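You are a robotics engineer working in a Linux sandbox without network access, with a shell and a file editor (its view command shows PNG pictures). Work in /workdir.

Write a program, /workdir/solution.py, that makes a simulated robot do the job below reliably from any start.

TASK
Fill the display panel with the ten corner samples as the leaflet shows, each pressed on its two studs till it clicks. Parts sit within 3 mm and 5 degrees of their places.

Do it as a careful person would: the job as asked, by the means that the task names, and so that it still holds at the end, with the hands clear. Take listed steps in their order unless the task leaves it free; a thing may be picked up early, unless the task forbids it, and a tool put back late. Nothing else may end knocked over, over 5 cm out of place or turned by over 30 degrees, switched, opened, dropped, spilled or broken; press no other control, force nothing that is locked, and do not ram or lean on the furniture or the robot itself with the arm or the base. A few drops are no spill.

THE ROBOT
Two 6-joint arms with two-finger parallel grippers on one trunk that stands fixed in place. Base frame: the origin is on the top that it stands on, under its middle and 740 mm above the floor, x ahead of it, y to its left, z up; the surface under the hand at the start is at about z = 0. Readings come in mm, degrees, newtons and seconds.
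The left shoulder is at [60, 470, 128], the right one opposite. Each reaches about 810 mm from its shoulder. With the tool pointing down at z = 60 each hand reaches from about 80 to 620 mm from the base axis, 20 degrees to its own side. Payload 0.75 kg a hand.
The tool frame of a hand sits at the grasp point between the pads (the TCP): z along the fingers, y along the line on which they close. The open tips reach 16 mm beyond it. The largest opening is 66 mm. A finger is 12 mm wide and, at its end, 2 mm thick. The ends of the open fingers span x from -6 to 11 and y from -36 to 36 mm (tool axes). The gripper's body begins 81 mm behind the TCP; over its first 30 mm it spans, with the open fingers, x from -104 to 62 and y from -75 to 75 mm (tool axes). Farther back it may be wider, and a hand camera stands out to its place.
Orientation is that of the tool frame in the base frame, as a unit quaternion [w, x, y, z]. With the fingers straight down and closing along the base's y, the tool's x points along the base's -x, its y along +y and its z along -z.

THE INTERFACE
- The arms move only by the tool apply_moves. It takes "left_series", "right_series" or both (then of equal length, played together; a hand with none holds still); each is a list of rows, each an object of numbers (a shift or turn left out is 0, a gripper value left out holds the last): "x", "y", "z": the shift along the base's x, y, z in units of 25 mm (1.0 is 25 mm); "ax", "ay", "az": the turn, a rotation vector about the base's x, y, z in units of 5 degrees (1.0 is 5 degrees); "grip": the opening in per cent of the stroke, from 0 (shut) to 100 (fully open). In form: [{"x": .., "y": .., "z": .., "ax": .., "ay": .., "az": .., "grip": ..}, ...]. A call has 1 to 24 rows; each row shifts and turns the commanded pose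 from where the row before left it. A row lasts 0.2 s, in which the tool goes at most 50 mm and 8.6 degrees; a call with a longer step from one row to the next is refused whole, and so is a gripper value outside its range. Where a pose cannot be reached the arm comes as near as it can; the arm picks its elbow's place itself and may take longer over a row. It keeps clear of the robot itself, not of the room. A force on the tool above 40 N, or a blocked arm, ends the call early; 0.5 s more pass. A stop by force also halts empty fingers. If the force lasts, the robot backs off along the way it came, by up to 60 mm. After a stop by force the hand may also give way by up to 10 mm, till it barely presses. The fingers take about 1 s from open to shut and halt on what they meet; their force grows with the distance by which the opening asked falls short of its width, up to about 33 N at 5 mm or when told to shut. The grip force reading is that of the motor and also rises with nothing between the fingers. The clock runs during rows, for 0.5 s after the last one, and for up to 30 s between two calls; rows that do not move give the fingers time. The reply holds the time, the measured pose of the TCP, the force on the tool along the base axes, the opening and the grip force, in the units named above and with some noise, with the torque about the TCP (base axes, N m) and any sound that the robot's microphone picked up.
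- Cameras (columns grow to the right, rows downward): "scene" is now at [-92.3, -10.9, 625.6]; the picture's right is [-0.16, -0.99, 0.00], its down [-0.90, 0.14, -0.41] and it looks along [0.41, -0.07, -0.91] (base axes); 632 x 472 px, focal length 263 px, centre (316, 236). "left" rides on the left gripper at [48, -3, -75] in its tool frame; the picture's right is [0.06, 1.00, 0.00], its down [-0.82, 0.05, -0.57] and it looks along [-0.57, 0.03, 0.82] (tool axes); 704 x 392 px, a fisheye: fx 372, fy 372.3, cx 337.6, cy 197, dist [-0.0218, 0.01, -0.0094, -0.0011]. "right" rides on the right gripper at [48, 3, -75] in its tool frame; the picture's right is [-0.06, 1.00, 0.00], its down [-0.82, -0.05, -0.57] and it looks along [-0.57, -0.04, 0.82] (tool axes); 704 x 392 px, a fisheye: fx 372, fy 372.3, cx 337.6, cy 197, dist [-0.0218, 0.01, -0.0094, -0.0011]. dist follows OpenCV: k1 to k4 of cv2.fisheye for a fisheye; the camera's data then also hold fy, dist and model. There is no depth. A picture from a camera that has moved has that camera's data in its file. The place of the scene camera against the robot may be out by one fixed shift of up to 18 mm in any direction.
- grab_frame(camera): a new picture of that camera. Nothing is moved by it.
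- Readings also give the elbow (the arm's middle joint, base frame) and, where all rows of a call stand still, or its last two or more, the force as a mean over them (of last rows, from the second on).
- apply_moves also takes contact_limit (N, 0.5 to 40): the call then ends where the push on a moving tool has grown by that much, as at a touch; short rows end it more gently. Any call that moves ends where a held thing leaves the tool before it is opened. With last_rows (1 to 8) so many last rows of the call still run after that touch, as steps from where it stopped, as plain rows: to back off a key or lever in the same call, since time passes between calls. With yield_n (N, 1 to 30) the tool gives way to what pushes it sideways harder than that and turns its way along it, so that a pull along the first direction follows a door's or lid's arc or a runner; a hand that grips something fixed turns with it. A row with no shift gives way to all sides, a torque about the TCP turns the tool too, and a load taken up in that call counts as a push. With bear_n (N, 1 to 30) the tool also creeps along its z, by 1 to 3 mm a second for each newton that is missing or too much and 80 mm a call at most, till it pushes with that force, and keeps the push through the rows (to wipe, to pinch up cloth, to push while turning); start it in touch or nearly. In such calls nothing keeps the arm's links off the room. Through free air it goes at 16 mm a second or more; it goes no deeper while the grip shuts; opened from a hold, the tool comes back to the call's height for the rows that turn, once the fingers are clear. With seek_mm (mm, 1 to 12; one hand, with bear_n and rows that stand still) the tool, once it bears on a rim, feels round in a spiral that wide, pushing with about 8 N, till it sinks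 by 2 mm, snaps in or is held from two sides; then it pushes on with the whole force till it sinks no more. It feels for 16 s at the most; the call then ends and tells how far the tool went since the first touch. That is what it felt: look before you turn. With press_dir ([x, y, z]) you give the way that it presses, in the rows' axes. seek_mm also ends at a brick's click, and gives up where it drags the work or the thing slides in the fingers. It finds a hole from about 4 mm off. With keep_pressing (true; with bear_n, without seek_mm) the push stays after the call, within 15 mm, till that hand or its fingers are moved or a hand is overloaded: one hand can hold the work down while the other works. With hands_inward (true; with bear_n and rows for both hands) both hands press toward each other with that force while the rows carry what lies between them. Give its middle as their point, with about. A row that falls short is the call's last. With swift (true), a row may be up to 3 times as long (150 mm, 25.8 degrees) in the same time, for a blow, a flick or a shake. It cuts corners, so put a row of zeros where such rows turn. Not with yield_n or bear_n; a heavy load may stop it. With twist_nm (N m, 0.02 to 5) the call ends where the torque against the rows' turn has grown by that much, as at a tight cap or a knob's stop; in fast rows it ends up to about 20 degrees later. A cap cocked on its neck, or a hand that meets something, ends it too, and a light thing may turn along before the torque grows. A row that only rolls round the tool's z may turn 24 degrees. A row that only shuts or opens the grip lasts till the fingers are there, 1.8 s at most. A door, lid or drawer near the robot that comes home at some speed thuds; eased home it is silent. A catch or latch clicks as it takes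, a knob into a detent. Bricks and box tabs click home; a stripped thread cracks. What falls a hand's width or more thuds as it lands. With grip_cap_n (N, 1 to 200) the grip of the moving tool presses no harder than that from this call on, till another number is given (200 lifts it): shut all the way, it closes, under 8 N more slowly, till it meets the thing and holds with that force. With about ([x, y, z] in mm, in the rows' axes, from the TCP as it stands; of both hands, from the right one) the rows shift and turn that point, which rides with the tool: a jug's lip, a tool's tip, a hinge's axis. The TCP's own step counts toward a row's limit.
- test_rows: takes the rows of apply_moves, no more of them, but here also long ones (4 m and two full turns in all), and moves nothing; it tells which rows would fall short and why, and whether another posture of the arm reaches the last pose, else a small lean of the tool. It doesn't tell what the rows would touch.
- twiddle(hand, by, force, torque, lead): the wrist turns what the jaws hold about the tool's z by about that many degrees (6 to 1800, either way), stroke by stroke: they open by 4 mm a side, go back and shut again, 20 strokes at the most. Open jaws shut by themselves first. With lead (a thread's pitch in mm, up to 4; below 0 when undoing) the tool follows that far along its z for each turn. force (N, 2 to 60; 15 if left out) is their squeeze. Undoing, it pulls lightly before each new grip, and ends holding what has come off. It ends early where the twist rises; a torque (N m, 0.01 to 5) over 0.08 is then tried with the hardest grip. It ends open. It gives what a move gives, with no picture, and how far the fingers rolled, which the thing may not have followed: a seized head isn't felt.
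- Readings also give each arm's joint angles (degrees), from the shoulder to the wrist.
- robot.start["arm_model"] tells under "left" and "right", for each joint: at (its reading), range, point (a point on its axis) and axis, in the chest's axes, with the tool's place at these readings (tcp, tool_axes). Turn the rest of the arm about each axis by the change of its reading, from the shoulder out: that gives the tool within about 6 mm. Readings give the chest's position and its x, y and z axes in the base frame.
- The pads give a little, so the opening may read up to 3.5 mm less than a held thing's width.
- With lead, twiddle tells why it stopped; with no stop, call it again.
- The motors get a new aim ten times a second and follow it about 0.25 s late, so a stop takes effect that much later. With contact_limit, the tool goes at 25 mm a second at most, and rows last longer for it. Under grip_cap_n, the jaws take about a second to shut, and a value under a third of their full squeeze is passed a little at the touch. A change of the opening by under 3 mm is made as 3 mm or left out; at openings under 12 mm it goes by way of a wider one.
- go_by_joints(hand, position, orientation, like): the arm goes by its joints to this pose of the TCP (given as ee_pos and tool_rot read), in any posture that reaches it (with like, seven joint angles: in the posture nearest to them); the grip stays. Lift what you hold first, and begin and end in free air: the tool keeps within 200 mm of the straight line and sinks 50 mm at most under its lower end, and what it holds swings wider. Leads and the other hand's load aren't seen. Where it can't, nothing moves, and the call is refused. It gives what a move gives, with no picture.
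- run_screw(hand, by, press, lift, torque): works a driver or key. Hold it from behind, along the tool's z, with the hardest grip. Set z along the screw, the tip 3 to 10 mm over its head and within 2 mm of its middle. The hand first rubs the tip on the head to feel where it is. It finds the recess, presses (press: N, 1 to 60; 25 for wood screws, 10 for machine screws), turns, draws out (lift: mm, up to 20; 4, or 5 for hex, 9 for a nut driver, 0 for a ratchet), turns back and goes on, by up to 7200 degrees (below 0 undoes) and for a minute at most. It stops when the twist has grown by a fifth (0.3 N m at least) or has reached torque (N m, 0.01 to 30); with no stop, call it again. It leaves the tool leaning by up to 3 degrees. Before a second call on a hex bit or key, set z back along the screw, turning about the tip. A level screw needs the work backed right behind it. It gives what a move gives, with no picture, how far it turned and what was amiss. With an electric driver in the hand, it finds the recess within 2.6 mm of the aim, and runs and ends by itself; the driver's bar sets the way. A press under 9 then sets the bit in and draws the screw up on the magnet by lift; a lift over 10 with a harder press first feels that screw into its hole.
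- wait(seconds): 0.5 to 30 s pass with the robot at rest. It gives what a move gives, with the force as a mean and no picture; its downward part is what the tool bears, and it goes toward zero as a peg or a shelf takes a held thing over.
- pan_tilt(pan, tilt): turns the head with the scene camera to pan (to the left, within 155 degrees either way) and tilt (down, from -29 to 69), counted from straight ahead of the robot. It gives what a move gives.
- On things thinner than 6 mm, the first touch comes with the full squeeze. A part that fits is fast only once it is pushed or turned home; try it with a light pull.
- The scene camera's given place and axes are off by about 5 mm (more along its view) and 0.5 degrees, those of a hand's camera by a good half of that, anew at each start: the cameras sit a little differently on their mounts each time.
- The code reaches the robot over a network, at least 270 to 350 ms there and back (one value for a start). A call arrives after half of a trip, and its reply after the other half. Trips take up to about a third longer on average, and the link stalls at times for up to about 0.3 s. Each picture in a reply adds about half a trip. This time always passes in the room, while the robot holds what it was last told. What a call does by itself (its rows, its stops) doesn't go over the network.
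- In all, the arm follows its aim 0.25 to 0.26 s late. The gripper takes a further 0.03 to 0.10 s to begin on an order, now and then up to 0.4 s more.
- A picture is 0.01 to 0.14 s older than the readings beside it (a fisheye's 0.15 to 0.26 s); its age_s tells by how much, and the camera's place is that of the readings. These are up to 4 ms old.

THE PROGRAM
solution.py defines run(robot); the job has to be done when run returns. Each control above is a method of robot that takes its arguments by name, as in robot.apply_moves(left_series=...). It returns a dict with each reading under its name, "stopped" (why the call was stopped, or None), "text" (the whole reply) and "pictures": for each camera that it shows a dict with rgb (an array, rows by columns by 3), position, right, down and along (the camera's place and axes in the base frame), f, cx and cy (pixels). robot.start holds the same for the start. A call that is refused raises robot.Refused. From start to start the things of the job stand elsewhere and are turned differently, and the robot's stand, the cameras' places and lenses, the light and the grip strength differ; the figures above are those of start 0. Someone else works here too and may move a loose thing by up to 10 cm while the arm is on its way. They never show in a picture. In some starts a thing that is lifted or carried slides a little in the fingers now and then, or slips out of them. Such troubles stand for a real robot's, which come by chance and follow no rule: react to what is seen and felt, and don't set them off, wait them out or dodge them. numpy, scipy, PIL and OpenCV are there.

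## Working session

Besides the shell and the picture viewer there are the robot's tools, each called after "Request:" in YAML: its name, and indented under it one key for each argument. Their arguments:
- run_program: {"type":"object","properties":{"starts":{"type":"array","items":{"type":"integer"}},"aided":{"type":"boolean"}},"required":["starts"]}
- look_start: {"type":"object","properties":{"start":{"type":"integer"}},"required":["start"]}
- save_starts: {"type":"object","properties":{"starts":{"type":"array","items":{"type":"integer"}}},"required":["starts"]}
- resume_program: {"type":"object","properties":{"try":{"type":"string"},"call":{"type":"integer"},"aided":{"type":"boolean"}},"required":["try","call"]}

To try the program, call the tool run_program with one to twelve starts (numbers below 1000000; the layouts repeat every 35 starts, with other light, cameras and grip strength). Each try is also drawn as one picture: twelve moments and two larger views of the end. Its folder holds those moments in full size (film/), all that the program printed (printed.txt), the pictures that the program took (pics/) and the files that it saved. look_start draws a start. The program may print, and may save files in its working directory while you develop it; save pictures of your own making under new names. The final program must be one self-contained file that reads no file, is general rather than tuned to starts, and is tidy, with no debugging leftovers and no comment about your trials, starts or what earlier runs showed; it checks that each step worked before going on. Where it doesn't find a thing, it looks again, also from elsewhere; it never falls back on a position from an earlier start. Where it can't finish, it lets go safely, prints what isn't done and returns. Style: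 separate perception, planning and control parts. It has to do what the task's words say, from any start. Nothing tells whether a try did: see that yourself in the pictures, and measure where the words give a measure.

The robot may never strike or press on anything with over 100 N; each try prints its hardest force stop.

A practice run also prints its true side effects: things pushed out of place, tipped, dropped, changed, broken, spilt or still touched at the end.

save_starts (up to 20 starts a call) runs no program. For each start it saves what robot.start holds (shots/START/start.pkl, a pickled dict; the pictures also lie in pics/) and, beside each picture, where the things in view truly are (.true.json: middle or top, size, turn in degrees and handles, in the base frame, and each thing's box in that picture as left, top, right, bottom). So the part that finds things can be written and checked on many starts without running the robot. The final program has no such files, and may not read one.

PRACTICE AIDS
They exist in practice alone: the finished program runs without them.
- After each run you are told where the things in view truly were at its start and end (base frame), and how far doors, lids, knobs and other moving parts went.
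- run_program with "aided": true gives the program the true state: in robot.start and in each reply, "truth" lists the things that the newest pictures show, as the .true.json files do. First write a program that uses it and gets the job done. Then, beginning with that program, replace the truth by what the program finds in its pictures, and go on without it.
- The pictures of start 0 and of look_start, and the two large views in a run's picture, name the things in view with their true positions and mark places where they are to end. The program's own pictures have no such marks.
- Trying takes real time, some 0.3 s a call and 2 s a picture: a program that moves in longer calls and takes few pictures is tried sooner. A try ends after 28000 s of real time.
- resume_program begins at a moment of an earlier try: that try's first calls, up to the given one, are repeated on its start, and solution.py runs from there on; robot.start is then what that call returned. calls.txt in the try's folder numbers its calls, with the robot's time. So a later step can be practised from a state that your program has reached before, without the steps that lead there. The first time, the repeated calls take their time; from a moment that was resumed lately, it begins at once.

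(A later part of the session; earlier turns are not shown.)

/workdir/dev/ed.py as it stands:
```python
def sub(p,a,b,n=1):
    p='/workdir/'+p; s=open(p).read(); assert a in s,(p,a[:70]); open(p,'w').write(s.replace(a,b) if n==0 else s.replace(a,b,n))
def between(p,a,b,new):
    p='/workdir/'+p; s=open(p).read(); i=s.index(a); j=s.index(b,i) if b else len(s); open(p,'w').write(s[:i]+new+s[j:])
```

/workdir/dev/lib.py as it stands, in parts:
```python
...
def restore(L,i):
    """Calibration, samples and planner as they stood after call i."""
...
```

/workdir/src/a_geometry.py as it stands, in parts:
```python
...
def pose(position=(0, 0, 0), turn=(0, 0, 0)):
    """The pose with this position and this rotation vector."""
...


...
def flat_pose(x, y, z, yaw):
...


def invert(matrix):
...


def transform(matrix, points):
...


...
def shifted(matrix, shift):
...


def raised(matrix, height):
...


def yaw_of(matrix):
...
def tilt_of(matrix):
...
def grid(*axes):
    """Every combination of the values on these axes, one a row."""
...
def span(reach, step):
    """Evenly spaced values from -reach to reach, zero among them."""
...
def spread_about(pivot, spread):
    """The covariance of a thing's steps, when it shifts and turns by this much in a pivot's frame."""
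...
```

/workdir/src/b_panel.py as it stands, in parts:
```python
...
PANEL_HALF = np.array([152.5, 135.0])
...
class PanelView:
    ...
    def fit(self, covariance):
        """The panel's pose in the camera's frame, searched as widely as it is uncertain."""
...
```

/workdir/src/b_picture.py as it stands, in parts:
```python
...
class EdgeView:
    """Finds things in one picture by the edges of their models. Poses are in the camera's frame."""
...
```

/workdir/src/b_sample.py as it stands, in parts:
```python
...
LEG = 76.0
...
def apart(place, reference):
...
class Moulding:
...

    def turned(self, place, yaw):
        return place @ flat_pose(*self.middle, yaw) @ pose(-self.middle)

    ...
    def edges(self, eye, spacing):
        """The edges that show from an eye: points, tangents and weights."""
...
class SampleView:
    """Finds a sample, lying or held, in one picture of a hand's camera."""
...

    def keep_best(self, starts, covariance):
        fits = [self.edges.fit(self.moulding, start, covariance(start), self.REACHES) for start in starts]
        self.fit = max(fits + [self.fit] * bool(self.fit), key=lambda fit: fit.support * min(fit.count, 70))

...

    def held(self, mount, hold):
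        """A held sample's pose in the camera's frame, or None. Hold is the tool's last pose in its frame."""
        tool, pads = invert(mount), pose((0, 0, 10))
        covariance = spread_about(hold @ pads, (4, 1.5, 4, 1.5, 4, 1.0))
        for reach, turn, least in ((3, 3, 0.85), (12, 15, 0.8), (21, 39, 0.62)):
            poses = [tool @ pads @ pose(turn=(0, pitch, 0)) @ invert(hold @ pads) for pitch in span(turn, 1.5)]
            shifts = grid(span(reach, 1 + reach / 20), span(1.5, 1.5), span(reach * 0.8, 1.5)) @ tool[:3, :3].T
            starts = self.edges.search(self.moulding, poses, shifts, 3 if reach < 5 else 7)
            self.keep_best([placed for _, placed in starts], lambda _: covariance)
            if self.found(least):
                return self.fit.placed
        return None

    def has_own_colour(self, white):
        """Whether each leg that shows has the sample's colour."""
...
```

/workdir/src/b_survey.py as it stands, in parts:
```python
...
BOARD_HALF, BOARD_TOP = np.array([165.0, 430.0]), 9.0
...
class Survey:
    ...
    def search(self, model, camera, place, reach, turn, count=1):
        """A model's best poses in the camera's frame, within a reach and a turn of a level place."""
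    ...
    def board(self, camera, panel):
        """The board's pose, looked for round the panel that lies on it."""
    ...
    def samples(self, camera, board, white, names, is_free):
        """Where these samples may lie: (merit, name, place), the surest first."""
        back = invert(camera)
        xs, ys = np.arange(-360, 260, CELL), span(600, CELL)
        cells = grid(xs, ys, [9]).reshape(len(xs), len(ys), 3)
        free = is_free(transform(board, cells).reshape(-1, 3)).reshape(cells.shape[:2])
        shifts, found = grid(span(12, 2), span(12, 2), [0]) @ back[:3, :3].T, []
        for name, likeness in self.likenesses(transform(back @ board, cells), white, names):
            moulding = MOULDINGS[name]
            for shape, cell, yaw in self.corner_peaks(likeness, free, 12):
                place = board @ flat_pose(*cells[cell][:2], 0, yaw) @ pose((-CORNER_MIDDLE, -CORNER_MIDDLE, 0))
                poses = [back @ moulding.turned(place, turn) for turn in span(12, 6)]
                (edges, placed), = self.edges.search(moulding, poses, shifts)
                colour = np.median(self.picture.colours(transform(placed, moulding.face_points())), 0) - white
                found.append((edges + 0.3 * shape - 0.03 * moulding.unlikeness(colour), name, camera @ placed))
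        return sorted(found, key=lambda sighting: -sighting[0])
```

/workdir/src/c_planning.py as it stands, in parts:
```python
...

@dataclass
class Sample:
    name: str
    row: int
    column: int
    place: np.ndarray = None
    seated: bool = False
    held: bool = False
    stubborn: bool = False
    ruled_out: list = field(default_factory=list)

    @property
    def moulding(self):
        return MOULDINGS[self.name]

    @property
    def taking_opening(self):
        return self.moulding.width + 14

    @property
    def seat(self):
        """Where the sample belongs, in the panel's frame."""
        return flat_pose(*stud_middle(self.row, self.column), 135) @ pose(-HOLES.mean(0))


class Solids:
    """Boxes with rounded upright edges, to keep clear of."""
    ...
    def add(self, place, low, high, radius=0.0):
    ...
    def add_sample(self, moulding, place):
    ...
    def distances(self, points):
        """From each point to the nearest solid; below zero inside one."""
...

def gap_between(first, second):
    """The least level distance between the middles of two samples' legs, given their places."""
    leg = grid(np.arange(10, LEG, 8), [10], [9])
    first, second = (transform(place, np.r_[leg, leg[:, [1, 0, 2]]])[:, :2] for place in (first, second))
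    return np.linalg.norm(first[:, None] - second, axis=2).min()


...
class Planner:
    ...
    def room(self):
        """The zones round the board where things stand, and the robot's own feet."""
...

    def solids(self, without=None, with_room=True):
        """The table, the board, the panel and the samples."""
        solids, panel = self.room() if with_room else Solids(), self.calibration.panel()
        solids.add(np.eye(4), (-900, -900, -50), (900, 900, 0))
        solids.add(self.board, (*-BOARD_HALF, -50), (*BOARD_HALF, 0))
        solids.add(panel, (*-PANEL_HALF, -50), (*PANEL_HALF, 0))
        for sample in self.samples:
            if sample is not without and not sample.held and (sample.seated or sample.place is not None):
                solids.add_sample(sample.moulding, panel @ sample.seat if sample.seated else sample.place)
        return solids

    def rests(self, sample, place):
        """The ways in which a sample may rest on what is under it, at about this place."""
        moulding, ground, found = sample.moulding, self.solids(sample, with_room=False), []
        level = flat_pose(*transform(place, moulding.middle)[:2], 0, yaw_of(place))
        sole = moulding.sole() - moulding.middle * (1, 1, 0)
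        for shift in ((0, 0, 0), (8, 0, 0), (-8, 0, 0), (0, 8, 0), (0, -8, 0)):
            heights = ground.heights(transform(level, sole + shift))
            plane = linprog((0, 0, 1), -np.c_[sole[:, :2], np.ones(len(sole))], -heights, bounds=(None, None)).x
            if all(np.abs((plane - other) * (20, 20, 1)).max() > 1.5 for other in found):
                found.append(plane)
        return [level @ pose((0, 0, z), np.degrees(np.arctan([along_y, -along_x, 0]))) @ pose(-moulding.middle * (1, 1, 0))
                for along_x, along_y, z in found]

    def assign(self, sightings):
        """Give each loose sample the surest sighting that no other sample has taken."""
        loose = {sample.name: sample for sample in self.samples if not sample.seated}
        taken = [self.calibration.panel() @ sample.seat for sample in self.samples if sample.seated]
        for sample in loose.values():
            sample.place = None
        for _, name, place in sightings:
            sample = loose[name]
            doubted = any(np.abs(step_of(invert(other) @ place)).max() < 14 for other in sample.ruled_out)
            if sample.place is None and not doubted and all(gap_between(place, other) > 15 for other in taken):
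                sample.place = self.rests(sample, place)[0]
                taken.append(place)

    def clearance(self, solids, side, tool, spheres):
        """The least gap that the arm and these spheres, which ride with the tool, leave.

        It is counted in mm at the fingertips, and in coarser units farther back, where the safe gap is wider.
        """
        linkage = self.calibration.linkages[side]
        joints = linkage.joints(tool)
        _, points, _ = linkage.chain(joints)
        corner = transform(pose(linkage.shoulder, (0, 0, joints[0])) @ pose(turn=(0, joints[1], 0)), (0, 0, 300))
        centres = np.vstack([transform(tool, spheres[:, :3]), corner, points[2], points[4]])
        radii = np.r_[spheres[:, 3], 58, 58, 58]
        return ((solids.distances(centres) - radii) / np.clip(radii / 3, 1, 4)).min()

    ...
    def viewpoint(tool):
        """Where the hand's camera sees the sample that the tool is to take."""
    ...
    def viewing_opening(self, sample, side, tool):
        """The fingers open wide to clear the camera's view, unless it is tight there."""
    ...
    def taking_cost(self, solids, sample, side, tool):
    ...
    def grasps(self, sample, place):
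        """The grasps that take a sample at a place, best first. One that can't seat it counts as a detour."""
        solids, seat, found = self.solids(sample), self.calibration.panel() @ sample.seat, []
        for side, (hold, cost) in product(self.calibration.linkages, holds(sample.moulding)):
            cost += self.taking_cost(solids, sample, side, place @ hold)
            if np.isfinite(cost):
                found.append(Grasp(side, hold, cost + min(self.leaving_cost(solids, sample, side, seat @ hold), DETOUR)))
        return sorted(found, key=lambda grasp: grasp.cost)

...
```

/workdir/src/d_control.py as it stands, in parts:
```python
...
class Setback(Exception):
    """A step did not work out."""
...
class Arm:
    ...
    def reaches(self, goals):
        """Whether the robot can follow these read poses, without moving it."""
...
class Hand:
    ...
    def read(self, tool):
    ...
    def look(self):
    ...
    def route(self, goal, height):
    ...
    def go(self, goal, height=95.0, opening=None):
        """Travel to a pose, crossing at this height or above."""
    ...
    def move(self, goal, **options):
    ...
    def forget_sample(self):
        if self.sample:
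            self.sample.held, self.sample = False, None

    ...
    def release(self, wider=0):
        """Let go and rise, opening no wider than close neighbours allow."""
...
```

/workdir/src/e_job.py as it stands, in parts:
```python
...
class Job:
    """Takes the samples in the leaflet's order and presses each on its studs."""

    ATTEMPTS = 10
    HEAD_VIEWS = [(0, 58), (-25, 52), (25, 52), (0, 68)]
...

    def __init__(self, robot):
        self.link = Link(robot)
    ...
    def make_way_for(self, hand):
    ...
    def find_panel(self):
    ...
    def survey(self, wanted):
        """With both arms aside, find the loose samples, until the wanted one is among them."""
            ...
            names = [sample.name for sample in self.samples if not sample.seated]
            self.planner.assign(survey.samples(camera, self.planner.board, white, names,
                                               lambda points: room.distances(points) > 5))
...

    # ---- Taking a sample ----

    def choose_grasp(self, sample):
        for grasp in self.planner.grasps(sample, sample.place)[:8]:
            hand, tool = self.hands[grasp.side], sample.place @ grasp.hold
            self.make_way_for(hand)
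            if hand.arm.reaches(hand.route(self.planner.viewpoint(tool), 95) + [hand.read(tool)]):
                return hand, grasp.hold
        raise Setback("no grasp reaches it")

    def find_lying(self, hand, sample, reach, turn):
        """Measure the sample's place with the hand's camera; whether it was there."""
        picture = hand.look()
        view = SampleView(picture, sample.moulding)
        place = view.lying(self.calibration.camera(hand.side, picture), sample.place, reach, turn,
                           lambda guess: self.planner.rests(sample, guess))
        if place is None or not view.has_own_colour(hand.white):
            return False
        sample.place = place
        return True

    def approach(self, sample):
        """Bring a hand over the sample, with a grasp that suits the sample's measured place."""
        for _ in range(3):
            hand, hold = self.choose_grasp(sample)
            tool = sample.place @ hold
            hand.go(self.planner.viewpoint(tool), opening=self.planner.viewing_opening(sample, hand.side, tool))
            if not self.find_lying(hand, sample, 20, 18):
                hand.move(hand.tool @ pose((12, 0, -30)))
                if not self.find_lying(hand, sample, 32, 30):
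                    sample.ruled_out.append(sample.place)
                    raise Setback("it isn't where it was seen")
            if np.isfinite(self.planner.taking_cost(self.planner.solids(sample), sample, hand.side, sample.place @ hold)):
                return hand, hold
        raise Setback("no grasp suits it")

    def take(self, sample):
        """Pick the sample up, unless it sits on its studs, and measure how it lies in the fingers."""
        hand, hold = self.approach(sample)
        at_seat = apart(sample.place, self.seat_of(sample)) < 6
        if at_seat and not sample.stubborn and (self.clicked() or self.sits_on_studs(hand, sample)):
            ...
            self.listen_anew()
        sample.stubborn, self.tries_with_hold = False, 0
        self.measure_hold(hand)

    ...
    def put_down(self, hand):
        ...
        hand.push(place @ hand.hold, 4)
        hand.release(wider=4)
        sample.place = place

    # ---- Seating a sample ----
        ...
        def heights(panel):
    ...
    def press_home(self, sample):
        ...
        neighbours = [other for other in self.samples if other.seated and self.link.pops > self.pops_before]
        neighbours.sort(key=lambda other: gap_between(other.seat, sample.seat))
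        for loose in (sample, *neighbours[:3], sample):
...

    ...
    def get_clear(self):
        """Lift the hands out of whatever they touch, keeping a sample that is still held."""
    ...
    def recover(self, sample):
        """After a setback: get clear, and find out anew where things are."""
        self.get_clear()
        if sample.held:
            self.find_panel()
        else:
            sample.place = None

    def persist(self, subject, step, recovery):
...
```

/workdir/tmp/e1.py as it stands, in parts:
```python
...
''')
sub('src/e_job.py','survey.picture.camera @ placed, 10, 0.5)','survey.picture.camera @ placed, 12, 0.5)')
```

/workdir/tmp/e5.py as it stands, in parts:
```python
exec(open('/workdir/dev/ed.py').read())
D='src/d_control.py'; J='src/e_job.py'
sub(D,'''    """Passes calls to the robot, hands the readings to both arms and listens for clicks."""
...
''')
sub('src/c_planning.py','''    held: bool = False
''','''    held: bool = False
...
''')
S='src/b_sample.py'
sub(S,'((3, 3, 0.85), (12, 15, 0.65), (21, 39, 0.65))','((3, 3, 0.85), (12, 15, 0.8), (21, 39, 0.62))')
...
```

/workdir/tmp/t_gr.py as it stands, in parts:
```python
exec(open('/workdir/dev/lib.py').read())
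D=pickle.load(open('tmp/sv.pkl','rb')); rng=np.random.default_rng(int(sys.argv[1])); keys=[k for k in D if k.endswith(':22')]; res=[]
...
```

```bash
cd /workdir; cat > tmp/e2.py <<'E'
import sys; sys.path.insert(0,'/workdir/dev')
from ed import *
# ---- perception
between('src/b_sample.py','    def keep_best(self','    def held(self','''    def keep_best(self, starts, covariance, is_possible=lambda placed: True):
        fits = [self.edges.fit(self.moulding, start, covariance(start), self.REACHES) for start in starts]
        self.fit = max(fits + [self.fit] * bool(self.fit),
                       key=lambda fit: fit.support * min(fit.count, 70) * is_possible(fit.placed))

    def found(self, least):
        return self.fit.support > least and self.fit.count > 45

    def accepted(self, camera, guess):
        """The place that was found, or None; the farther from the guess, the better it has to fit."""
        place = camera @ self.fit.placed
        return place if self.found(np.interp(apart(place, guess), (10, 25), (0.5, 0.72))) else None

    def lying(self, camera, guess, reach, turn, rests):
        """The sample's place near a guess, or None. rests(place) gives the ways in which it may rest there."""
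        back, moulding, place = invert(camera), self.moulding, guess

        def covariance(placed):
            sway = (1.2, 0.7, 0.7) if tilt_of(camera @ placed) < 0.5 else (2.5, 3, 3)
            return spread_about(pose(moulding.middle), (3, 3, *sway, 3))

        def as_high(rest):
            return raised(rest, np.clip(transform(place - rest, moulding.middle)[2], -4, 4))

        for near, angle, count in ((reach, turn, 5), (4, 3, 3)):
            ways = [as_high(rest) for rest in rests(place)] + [place] * bool(tilt_of(place) > 2)
            poses = [back @ moulding.turned(way, (0, 0, yaw)) for way in ways for yaw in span(angle, 3)]
            shifts = grid(span(near, 2), span(near, 2), [0]) @ back[:3, :3].T
            self.keep_best([placed for _, placed in self.edges.search(moulding, poses, shifts, count)], covariance)
            place = camera @ self.fit.placed
        return self.accepted(camera, guess)

    def tumbled(self, camera, guess, is_possible):
        """The sample's place near a guess, or None, when it may lean on anything in any way."""
        back, moulding = invert(camera), self.moulding
        covariance = spread_about(pose(moulding.middle), (5, 5, 5, 8, 8, 5))
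        place = flat_pose(*transform(guess, moulding.middle), yaw_of(guess)) @ pose(-moulding.middle)
        coarse = EdgeView(self.picture, spacing=2.5, shrink=3, blur=4.5)
        stages = [(coarse, 3, 33, 21, 24, 18), (self.edges, 1.25, 7.5, 9, 15, 7.5), (self.edges, 1, 5, 7, 8, 4)]
        for view, step, reach, rise, tilt, turn in stages:
            turns = grid(span(tilt, 4 * step), span(tilt, 4 * step), span(turn, 2 * step))
            poses = [back @ moulding.turned(place, turn) for turn in turns if np.hypot(*turn[:2]) < 1.2 * tilt]
            sight = camera[:3, 3] - transform(place, moulding.middle)
            ways = np.array([(1, 0, 0), (0, 1, 0), sight / sight[2]]) @ back[:3, :3].T
            shifts = grid(span(reach, step), span(reach, step), span(rise, 2.3 * step)) @ ways
            self.keep_best([placed for _, placed in view.search(moulding, poses, shifts, 12)],
                           lambda _: covariance, lambda placed: is_possible(camera @ placed))
            place = camera @ self.fit.placed
        return self.accepted(camera, guess) if is_possible(place) else None

''')
sub('src/b_sample.py','''    def turned(self, place, yaw):
        return place @ flat_pose(*self.middle, yaw) @ pose(-self.middle)''','''    def turned(self, place, turn):
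        return place @ pose(self.middle, turn) @ pose(-self.middle)''')
sub('src/b_survey.py','moulding.turned(place, turn) for turn in span(12, 6)','moulding.turned(place, (0, 0, turn)) for turn in span(12, 6)')
sub('src/b_survey.py','"""Where these samples may lie: (merit, name, place), the surest first."""','"""Where these samples may lie, if they are at the board\'s level: (merit, name, place)."""')
sub('src/b_survey.py','return sorted(found, key=lambda sighting: -sighting[0])','return found')
# ---- planning
sub('src/c_planning.py','''    stubborn: bool = False
    ruled_out: list = field(default_factory=list)
''','''    stubborn: bool = False
    setbacks: int = 0
    false_places: list = field(default_factory=list)
    tried_grasps: list = field(default_factory=list)
''')
between('src/c_planning.py','def gap_between','@dataclass\nclass Grasp','''def legs_seen_from(eye, place):
    """Points along a sample's legs, carried along the line of sight to where they would be on the board."""
    leg = grid(np.arange(10, LEG, 8), [10], [9])
    sights = transform(place, np.r_[leg, leg[:, [1, 0, 2]]]) - eye
    return (eye + sights * (BOARD_TOP + 9 - eye[2]) / sights[:, 2:])[:, :2]


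''')
between('src/c_planning.py','    def assign(self','    def clearance(self','''    def is_above_ground(self, sample, place):
        """Whether a place is clear of the inside of what is known to be there: board, panel and seated samples."""
        sole = transform(place, sample.moulding.sole())
        return np.percentile(sole[:, 2] - self.solids(loose=False, with_room=False).heights(sole), 10) > -6

    def come_to_rest(self, sample, sighted, eye):
        """How a sample rests that an eye has sighted as if it lay at the board's level."""
        ground, sight = self.solids(loose=False, with_room=False), eye - transform(sighted, sample.moulding.middle)
        for height in (32, 24, 16, 8, 0, -BOARD_TOP):
            place = shifted(sighted, sight * height / sight[2])
            if np.percentile(ground.heights(transform(place, sample.moulding.sole())), 70) > place[2, 3] - 4:
                break
        return self.rests(sample, place, loose=False)[0]

    def assign(self, sightings, eye):
        """Give each loose sample its surest sighting.

        One counts for more near the sample's last place, and for less where it was looked for in vain
        or where it covers another sample.
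        """
        def worth(option):
            merit, _, _, legs = option
            return merit - 0.35 * (np.linalg.norm(legs[:, None] - taken, axis=2).min(1, initial=99) < 12).mean()

        def distance(legs, place):
            return np.linalg.norm(legs - legs_seen_from(eye, place), axis=1).mean()

        loose = {sample.name: sample for sample in self.samples if not sample.seated}
        seats = [self.calibration.panel() @ sample.seat for sample in self.samples if sample.seated]
        taken, options = np.reshape([legs_seen_from(eye, seat) for seat in seats], (-1, 2)), []
        for merit, name, place in sightings:
            sample, legs = loose[name], legs_seen_from(eye, place)
            if sample.place is not None:
                merit += 0.15 * np.exp(-(distance(legs, sample.place) / 140) ** 2)
            merit -= 0.2 * sum(distance(legs, other) < 15 for other in sample.false_places)
            options.append((merit, sample, place, legs))
        for sample in loose.values():
            sample.place = None
        while options and worth(best := max(options, key=worth)) > 0.2:
            _, sample, place, legs = best
            sample.place, taken = self.come_to_rest(sample, place, eye), np.r_[taken, legs]
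            options = [option for option in options if option[1] is not sample]

''')
between('src/c_planning.py','    def solids(self','        level = flat_pose','''    def solids(self, without=None, loose=True, with_room=True):
        """The table, the board, the panel, the seated samples and the loose ones."""
        solids, panel = self.room() if with_room else Solids(), self.calibration.panel()
        solids.add(np.eye(4), (-900, -900, -50), (900, 900, 0))
        solids.add(self.board, (*-BOARD_HALF, -50), (*BOARD_HALF, 0))
        solids.add(panel, (*-PANEL_HALF, -50), (*PANEL_HALF, 0))
        for sample in self.samples:
            lying = loose and not sample.held and sample.place is not None
            if sample is not without and (sample.seated or lying):
                solids.add_sample(sample.moulding, panel @ sample.seat if sample.seated else sample.place)
        return solids

    def rests(self, sample, place, loose=True):
        """The ways in which a sample may rest on what is under it, at about this place."""
        moulding, ground, found = sample.moulding, self.solids(sample, loose, with_room=False), []
''')
sub('src/c_planning.py','''            if np.isfinite(cost):
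                found.append(Grasp''','''            cost += 4 * sum(tried.side == side and apart(tried.hold, hold) < 15 for tried in sample.tried_grasps)
            if np.isfinite(cost):
                found.append(Grasp''')
# ---- control
sub('src/d_control.py','''        if self.sample:
            self.sample.held, self.sample = False, None''','''        """The sample has left the fingers, and lies somewhere below them."""
        if self.sample:
            self.sample.place = self.planner.rests(self.sample, self.tool @ invert(self.hold))[0]
            self.sample.held, self.sample = False, None''')
# ---- job
between('src/e_job.py','            self.planner.assign(','    # ---- Taking','''            sightings = survey.samples(camera, self.planner.board, white, names, lambda points: room.distances(points) > 5)
            self.planner.assign(sightings, camera[:3, 3])
            if wanted.place is not None:
                wanted.place = self.planner.rests(wanted, wanted.place)[0]
                return
        wanted.false_places.clear()
        raise Setback("it is not in sight")

''')
between('src/e_job.py','    def choose_grasp','    def take(self','''    def choose_grasp(self, sample):
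        for grasp in self.planner.grasps(sample, sample.place)[:8]:
            hand, tool = self.hands[grasp.side], sample.place @ grasp.hold
            self.make_way_for(hand)
            if hand.arm.reaches(hand.route(self.planner.viewpoint(tool), 95) + [hand.read(tool)]):
                sample.tried_grasps.append(grasp)
                return hand, grasp.hold
        sample.false_places.append(sample.place)
        raise Setback("no grasp reaches it")

    def find_lying(self, hand, sample, reach, turn):
        """Measure the sample's place with the hand's camera; whether it was there."""
        picture = hand.look()
        view, camera = SampleView(picture, sample.moulding), self.calibration.camera(hand.side, picture)
        place = view.lying(camera, sample.place, reach, turn, partial(self.planner.rests, sample))
        if sample.setbacks and reach > 10 and not view.found(0.9):
            place = view.tumbled(camera, sample.place, partial(self.planner.is_above_ground, sample))
        if place is None or not view.has_own_colour(hand.white):
            return False
        sample.place = place
        return True

    def approach(self, sample):
        """Bring a hand over the sample, with a grasp that suits the sample's measured place."""
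        for _ in range(3):
            hand, hold = self.choose_grasp(sample)
            tool = sample.place @ hold
            hand.go(self.planner.viewpoint(tool), opening=self.planner.viewing_opening(sample, hand.side, tool))
            if not self.find_lying(hand, sample, 20, 18):
                hand.move(hand.tool @ pose((12, 0, -30)))
                if not self.find_lying(hand, sample, 32, 30):
                    sample.false_places.append(sample.place)
                    raise Setback("it isn't where it was seen")
            if np.isfinite(self.planner.taking_cost(self.planner.solids(sample), sample, hand.side, sample.place @ hold)):
                return hand, hold
        raise Setback("no grasp suits it")

''')
sub('src/e_job.py','''        sample.stubborn, self.tries_with_hold = False, 0
''','''        sample.stubborn, sample.false_places, sample.tried_grasps, self.tries_with_hold = False, [], [], 0
''')
sub('src/e_job.py','''        hand.release(wider=4)
        sample.place = place
''','''        hand.release(wider=4)
''')
sub('src/e_job.py','gap_between(other.seat, sample.seat)','apart(other.seat, sample.seat)')
sub('src/e_job.py','''        self.get_clear()
        if sample.held:
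            self.find_panel()
        else:
            sample.place = None
''','''        sample.setbacks += 1
        self.get_clear()
        if sample.held:
            self.find_panel()
        else:
            self.survey(sample)
''')
sub('src/e_job.py','ATTEMPTS = 10','ATTEMPTS = 14')
E
python tmp/e2.py
cat > tmp/t_as.py <<'E'
exec(open('/workdir/dev/lib.py').read())
D=pickle.load(open('tmp/sv.pkl','rb')); G={**pickle.load(open('tmp/sight0.pkl','rb')),**pickle.load(open('tmp/sight1.pkl','rb'))}; E=[]
for key,(L,T) in D.items():
    if key not in G: continue
    S,cam=G[key]; c,X,P=restore(L,1); P.assign(S,cam[:3,3]); tp=next((t for t in L[1][2]['truth'] if t['name'].startswith('display')),None)
    fix=flat_pose(*tp['centre'][:2],25,tp['yaw']+90)@invert(c.panel()) if tp else np.eye(4)
    for n,s in X.items():
        if s.seated or n not in T or T[n]['centre'][2]>60: continue
        if s.place is None: print(key,n,'none',T[n]['centre']); continue
        e=transform(fix@s.place,(24.2,24.2,9))-T[n]['centre']; y=(yaw_of(fix@s.place)-T[n]['yaw']-45)%360-180; E.append(np.hypot(*e[:2]))
        if E[-1]>16 or abs(y)>15 or T[n]['centre'][2]>21: print(key,n,e.round(),round(y),T[n]['centre'],T[n]['tilt'])
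print(len(E),np.percentile(E,[50,90,99]))
E
OMP_NUM_THREADS=1 timeout 570 python tmp/t_as.py
```

```text
024_start21:43 blue [ 1.  0. -2.] -1 [450.0, -79.0, 36.0] 0
026_start25:70 silver [-225.  196.    5.] -11 [442.0, -385.0, 18.0] 0
027_start15:40 blue [-5. -0. -1.] -11 [414.0, -206.0, 33.0] 17
027_start15:84 gold [ 20.   6. -10.] 1 [459.0, 95.0, 36.0] 3
027_start15:84 black [ 134. -761.   -9.] 38 [464.0, 160.0, 18.0] 0
027_start3:39 blue [-6. -5. -2.] -10 [395.0, -152.0, 34.0] 18
027_start3:76 gold [ 3.  6. -4.] 2 [447.0, 122.0, 36.0] 2
027_start3:76 black [  70. -818.   -9.] -109 [464.0, 210.0, 18.0] 0
027_start3:119 silver [104.  75. -10.] 154 [404.0, -252.0, 28.0] 25
027_start31:40 blue [15. -6. -9.] 3 [372.0, -176.0, 35.0] 2
027_start31:78 blue [ 15.  -9. -10.] -3 [372.0, -177.0, 35.0] 2
027_start32:214 pink [ 2. -1.  1.] -5 [297.0, 4.0, 44.0] 19
027_start32:216 pink [ 4. -1.  1.] -5 [297.0, 4.0, 44.0] 19
027_start32:218 pink [-1. -3.  0.] -5 [297.0, 4.0, 44.0] 19
027_start32:220 pink [ 3. -1.  1.] -5 [297.0, 4.0, 44.0] 19
027_start34:94 silver [180.  69.  -9.] -69 [386.0, -235.0, 18.0] 0
027_start8:99 silver [ 12.  -6. -14.] 0 [417.0, -213.0, 32.0] 27
549 [ 2.37  5.26 19.19]
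```

```bash
cd /workdir && ls && ls src dev keep && wc -l src/*.py && ls -d runs/* 2>/dev/null | tail -20
```

```text
dev
keep
pics
runs
shots
solution.py
src
start0
tmp
dev:
__pycache__
build.py
drop.py
ed.py
geo.py
harness.py
kfit.py
kin.py
lib.py
panelfit.py
sag.py
x1.py
xlib.py

keep:
src_022
src_027

src:
a_geometry.py
b_panel.py
b_picture.py
b_sample.py
b_survey.py
c_planning.py
d_control.py
e_job.py
  168 src/a_geometry.py
  258 src/b_panel.py
  236 src/b_picture.py
  222 src/b_sample.py
   81 src/b_survey.py
  340 src/c_planning.py
  300 src/d_control.py
  357 src/e_job.py
 1962 total
runs/024_start7
runs/025_start14
runs/026_start0
runs/026_start17
runs/026_start25
runs/026_start26
runs/026_start27
runs/026_start28
runs/026_start29
runs/026_start30
runs/026_start31
runs/026_start32
runs/026_start33
runs/026_start34
runs/027_start15
runs/027_start3
runs/027_start31
runs/027_start32
runs/027_start34
runs/027_start8
```

```bash
cd /workdir && cat src/e_job.py
```

```text
# ======================================================================
# The job
# ======================================================================

class Job:
    """Takes the samples in the leaflet's order and presses each on its studs."""

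    ATTEMPTS = 14
    HEAD_VIEWS = [(0, 58), (-25, 52), (25, 52), (0, 68)]
    PANEL_VIEWS = [((-65, 25, 145), 0, 0), ((45, 70, 75), -135, 0), ((-95, 50, 65), -45, -15)]

    def __init__(self, robot):
        self.link = Link(robot)
        arms = self.link.arms
        mounts = {side: invert(arm.read) @ Picture(robot.start["pictures"][side]).camera for side, arm in arms.items()}
        self.calibration = Calibration({side: arm.linkage for side, arm in arms.items()}, mounts)
        self.samples = [Sample(*step) for step in LEAFLET]
        self.planner = Planner(self.calibration, self.samples)
        self.hands = {side: Hand(arm, self.planner) for side, arm in arms.items()}
        self.head_error = np.eye(4)
        self.head_view = None
        self.snaps_before = self.pops_before = self.tries_with_hold = 0

    def seated(self):
        return [(sample.moulding, sample.seat) for sample in self.samples if sample.seated]

    def seat_of(self, sample):
        return self.calibration.panel() @ sample.seat

    def holder(self):
        return next((hand for hand in self.hands.values() if hand.sample), None)

    def clicked(self):
        """Whether one more sample is home than when listening began."""
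        return self.link.snaps - self.snaps_before > self.link.pops - self.pops_before

    def listen_anew(self):
        self.snaps_before, self.pops_before = self.link.snaps, self.link.pops

    def make_way_for(self, hand):
        for other in self.hands.values():
            if other is not hand:
                other.park()

    # ---- Getting to know the table ----

    def look_over_table(self, view):
        if view != self.head_view:
            self.link.call("pan_tilt", pan=view[0], tilt=view[1])
            self.head_view = view
        return Survey(self.link.picture("scene"))

    def prepare(self):
        """Find the panel and the board, and calibrate both arms and the head's camera on the panel."""
        for view in self.HEAD_VIEWS:
            survey = self.look_over_table(view)
            placed = survey.panel(survey.picture.camera)
            if placed is not None:
                break
        else:
            raise Setback("the panel is not in sight")
        self.calibration.place_panel(survey.picture.camera @ placed, 12, 0.5)
        panel = self.calibration.panel()
        board = invert(panel) @ survey.board(panel @ invert(placed), panel)
        self.planner.board = panel @ board
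        for hand in self.hands.values():
            self.calibrate(hand)
        self.planner.board = self.calibration.panel() @ board
        self.head_error = self.calibration.panel() @ invert(survey.picture.camera @ placed)

    def calibrate(self, hand):
        self.make_way_for(hand)
        seen = 0
        for (x, y, z), yaw, lean in 2 * self.PANEL_VIEWS:
            above = self.calibration.panel() @ flat_pose(x, y * hand.outward, z, yaw * hand.outward)
            hand.go(above @ pose(turn=(0, 180 - lean, 0)), opening=STROKE)
            picture = self.link.picture(hand.side)
            self.calibration.observe_fingers(hand.side, picture, hand.arm.width)
            picture.cover_fingers(self.calibration.mount(hand.side), hand.arm.width)
            fit = self.calibration.observe(hand.side, picture)
            if fit:
                seen, hand.white = seen + 1, PanelView(picture, fit.placed).face_colour()
            if seen == len(self.PANEL_VIEWS):
                return
        raise Setback(f"the {hand.side} camera doesn't find the panel")

    def follow_panel(self, survey):
        """See in a picture of the head's camera whether the panel has been moved; whether it is in sight."""
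        camera = self.head_error @ survey.picture.camera
        placed = survey.panel(camera, self.seated())
        if placed is None:
            return False
        if np.abs(step_of(invert(camera @ placed) @ self.calibration.panel())[[0, 1, 5]] / (8, 8, 2)).max() > 1:
            self.calibration.place_panel(camera @ placed, 4, 1)
        return True

    def find_panel(self):
        self.make_way_for(None)
        self.calibration.doubt_panel(3, 0.6)
        if not any(self.follow_panel(self.look_over_table(view)) for view in self.HEAD_VIEWS):
            raise Setback("the panel is not in sight")

    def survey(self, wanted):
        """With both arms aside, find the loose samples, until the wanted one is among them."""
        self.make_way_for(None)
        room = self.planner.room()
        for view in self.HEAD_VIEWS:
            survey = self.look_over_table(view)
            self.follow_panel(survey)
            camera = self.head_error @ survey.picture.camera
            white = PanelView(survey.picture, invert(camera) @ self.calibration.panel(), self.seated()).face_colour()
            names = [sample.name for sample in self.samples if not sample.seated]
            sightings = survey.samples(camera, self.planner.board, white, names, lambda points: room.distances(points) > 5)
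            self.planner.assign(sightings, camera[:3, 3])
            if wanted.place is not None:
                wanted.place = self.planner.rests(wanted, wanted.place)[0]
                return
        wanted.false_places.clear()
        raise Setback("it is not in sight")

    # ---- Taking a sample ----

    def choose_grasp(self, sample):
        for grasp in self.planner.grasps(sample, sample.place)[:8]:
            hand, tool = self.hands[grasp.side], sample.place @ grasp.hold
            self.make_way_for(hand)
            if hand.arm.reaches(hand.route(self.planner.viewpoint(tool), 95) + [hand.read(tool)]):
                sample.tried_grasps.append(grasp)
                return hand, grasp.hold
        sample.false_places.append(sample.place)
        raise Setback("no grasp reaches it")

    def find_lying(self, hand, sample, reach, turn):
        """Measure the sample's place with the hand's camera; whether it was there."""
        picture = hand.look()
        view, camera = SampleView(picture, sample.moulding), self.calibration.camera(hand.side, picture)
        place = view.lying(camera, sample.place, reach, turn, partial(self.planner.rests, sample))
        if sample.setbacks and reach > 10 and not view.found(0.9):
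            place = view.tumbled(camera, sample.place, partial(self.planner.is_above_ground, sample))
        if place is None or not view.has_own_colour(hand.white):
            return False
        sample.place = place
        return True

    def approach(self, sample):
        """Bring a hand over the sample, with a grasp that suits the sample's measured place."""
        for _ in range(3):
            hand, hold = self.choose_grasp(sample)
            tool = sample.place @ hold
            hand.go(self.planner.viewpoint(tool), opening=self.planner.viewing_opening(sample, hand.side, tool))
            if not self.find_lying(hand, sample, 20, 18):
                hand.move(hand.tool @ pose((12, 0, -30)))
                if not self.find_lying(hand, sample, 32, 30):
                    sample.false_places.append(sample.place)
                    raise Setback("it isn't where it was seen")
            if np.isfinite(self.planner.taking_cost(self.planner.solids(sample), sample, hand.side, sample.place @ hold)):
                return hand, hold
        raise Setback("no grasp suits it")

    def take(self, sample):
        """Pick the sample up, unless it sits on its studs, and measure how it lies in the fingers."""
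        hand, hold = self.approach(sample)
        at_seat = apart(sample.place, self.seat_of(sample)) < 6
        if at_seat and not sample.stubborn and (self.clicked() or self.sits_on_studs(hand, sample)):
            return
        above = pose((0, 0, 22)) @ hold
        hand.move(sample.place @ above, opening=sample.taking_opening)
        hand.settle(sample.place @ above, 2.5, 4, 2)
        if not self.find_lying(hand, sample, 6, 3):
            raise Setback("it has gone from under the hand")
        hand.reach_down(sample.place @ hold)
        hand.grip(sample)
        hand.rise(30)
        if at_seat:
            self.listen_anew()
        sample.stubborn, sample.false_places, sample.tried_grasps, self.tries_with_hold = False, [], [], 0
        self.measure_hold(hand)

    def measure_hold(self, hand):
        """Update how the sample lies in the fingers; gives the picture with the sample marked as hidden."""
        picture, moulding = hand.look(), hand.sample.moulding
        placed = SampleView(picture, moulding).held(self.calibration.mount(hand.side), hand.hold)
        if placed is None or hand.arm.width < moulding.width - 5:
            raise Setback("it isn't seen in the fingers")
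        hand.in_view = placed
        return picture.without([(moulding, placed)])

    def carry(self, hand, place):
        """Carry the sample to just above a place."""
        over = raised(place, self.planner.carry_height() - place[2, 3]) @ hand.hold
        hand.go(over, height=over[2, 3])

    def put_down(self, hand):
        """Lay the held sample on a free part of the board."""
        sample = hand.sample
        place = self.planner.spare_place(sample, hand.side, hand.hold)
        self.carry(hand, place)
        hand.move(raised(place, 8) @ hand.hold, pace=15)
        hand.push(place @ hand.hold, 4)
        hand.release(wider=4)

    # ---- Seating a sample ----

    def sight_holes(self, hand):
        """From one picture: how high the held sample's holes are over the panel."""
        def heights(panel):
            return transform(invert(panel) @ hand.in_view, HOLES)[:, 2]

        picture = self.measure_hold(hand)
        fit = self.calibration.observe(hand.side, picture, self.seated(), lambda panel: heights(panel).min() > STUD_HEIGHT + 1)
        if not fit:
            raise Setback("the panel isn't where it was")
        return hole_offsets(hand.in_view, fit.placed @ hand.sample.seat)

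    def has_sunk(self, hand):
        offsets = self.sight_holes(hand)
        return offsets[:, 2].max() < 3 and np.abs(offsets[:, :2]).max() < 2.5

    def at_seat(self, hand, height):
        return raised(self.seat_of(hand.sample), height) @ hand.hold

    def set_on_studs(self, hand):
        """Line the holes up over the studs and lower the sample until it sits on them."""
        self.tries_with_hold += 1
        self.carry(hand, self.seat_of(hand.sample))
        self.sight_holes(hand)
        for _ in range(3):
            hand.move(self.at_seat(hand, 13), pace=12)
            hand.settle(self.at_seat(hand, 12), 1.2, 4, 2)
            if self.has_sunk(hand):
                return
            hand.settle(self.at_seat(hand, 9), 0.8, 3.5, 3)
            hand.lower_onto(self.at_seat(hand, 1))
            if self.has_sunk(hand):
                return
            hand.seek()
            if self.clicked() or self.has_sunk(hand):
                return
            hand.rise(15)
            self.calibration.doubt_panel(1.5, 0.3)
        raise Setback("it doesn't go on its studs")

    def sits_on_studs(self, hand, sample):
        """Whether the hand's camera, looking down, sees the sample sit on its studs."""
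        self.calibration.doubt_panel(1, 0.2)
        picture = hand.look()
        covered = picture.without([(sample.moulding, invert(self.calibration.camera(hand.side, picture)) @ self.seat_of(sample))])
        self.calibration.observe(hand.side, covered, self.seated())
        seat = self.seat_of(sample)
        place = SampleView(picture, sample.moulding).lying(self.calibration.camera(hand.side, picture), seat, 8, 6,
                                                           lambda guess: [raised(seat, 1)])
        return place is not None and apart(place, seat) < (6 if self.clicked() else 3.8)

    def press_with_fingertips(self, sample):
        """Press the sample home with a fingertip over each stud."""
        side, top = self.planner.pressing_pose(sample, {side: hand.arm.joints[5] for side, hand in self.hands.items()})
        hand = self.hands[side]
        self.make_way_for(hand)
        hand.go(raised(top, 18), height=top[2, 3] + 25, opening=PRESS_OPENING)
        hand.settle(raised(top, 12), 1.5, 7, 3)
        hand.push(top, 4)
        hand.press(top, 30)
        hand.ease_off()
        hand.rise(35)
        if not self.sits_on_studs(hand, sample):
            raise Setback("it has come off its studs")

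    def press_home(self, sample):
        """Press a sample that sits on its studs till it has clicked; after a pop, its neighbours too."""
        neighbours = [other for other in self.samples if other.seated and self.link.pops > self.pops_before]
        neighbours.sort(key=lambda other: apart(other.seat, sample.seat))
        for loose in (sample, *neighbours[:3], sample):
            if not self.clicked():
                self.press_with_fingertips(loose)
        if not self.clicked():
            sample.stubborn = True
            raise Setback("it doesn't click")

    def mount(self, sample):
        """One attempt at a sample, from wherever it is to its click."""
        if not sample.held:
            if sample.place is None:
                self.survey(sample)
            self.take(sample)
        hand = self.holder()
        if hand and (self.tries_with_hold > 1 or not self.planner.can_seat(sample, hand.side, hand.hold)):
            self.put_down(hand)
            self.take(sample)
            hand = self.holder()
        if hand:
            self.set_on_studs(hand)
            if not self.clicked():
                hand.press(hand.tool, 27, give=3)
            hand.release()
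            sample.place = self.seat_of(sample)
            if not self.sits_on_studs(hand, sample):
                raise Setback("it doesn't sit on its studs")
        self.press_home(sample)
        sample.seated = True

    # ---- The whole job ----

    def get_clear(self):
        """Lift the hands out of whatever they touch, keeping a sample that is still held."""
        for hand in self.hands.values():
            if hand.sample and hand.arm.width < hand.sample.moulding.width - 5:
                hand.forget_sample()
            if not hand.sample and hand.tool[2, 3] < 70:
                hand.release()
            if hand.tool[2, 3] < 75:
                hand.ease_off()
                hand.rise(80 - hand.tool[2, 3])

    def recover(self, sample):
        """After a setback: get clear, and find out anew where things are."""
        sample.setbacks += 1
        self.get_clear()
        if sample.held:
            self.find_panel()
        else:
            self.survey(sample)

    def persist(self, subject, step, recovery):
        """Try a step until it works; whether it did."""
        for attempt in range(self.ATTEMPTS):
            try:
                if attempt:
                    recovery()
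                step()
                return True
            except (Setback, ValueError) as setback:
                print(f"{subject}: {setback}.")
        return False

    def withdraw(self):
        self.get_clear()
        if self.holder():
            self.put_down(self.holder())
        self.make_way_for(None)

    def do(self):
        if self.persist("Getting ready", self.prepare, self.get_clear):
            for sample in self.samples:
                self.listen_anew()
                if not self.persist(f"The {sample.name} sample", partial(self.mount, sample), partial(self.recover, sample)):
                    break
        if self.planner.board is not None:
            self.persist("Withdrawing", self.withdraw, self.get_clear)


def run(robot):
    job = Job(robot)
    job.do()
    missing = [sample.name for sample in job.samples if not sample.seated]
    print(f"Not on the panel: {', '.join(missing)}." if missing else "All ten samples have clicked onto the panel.")
```

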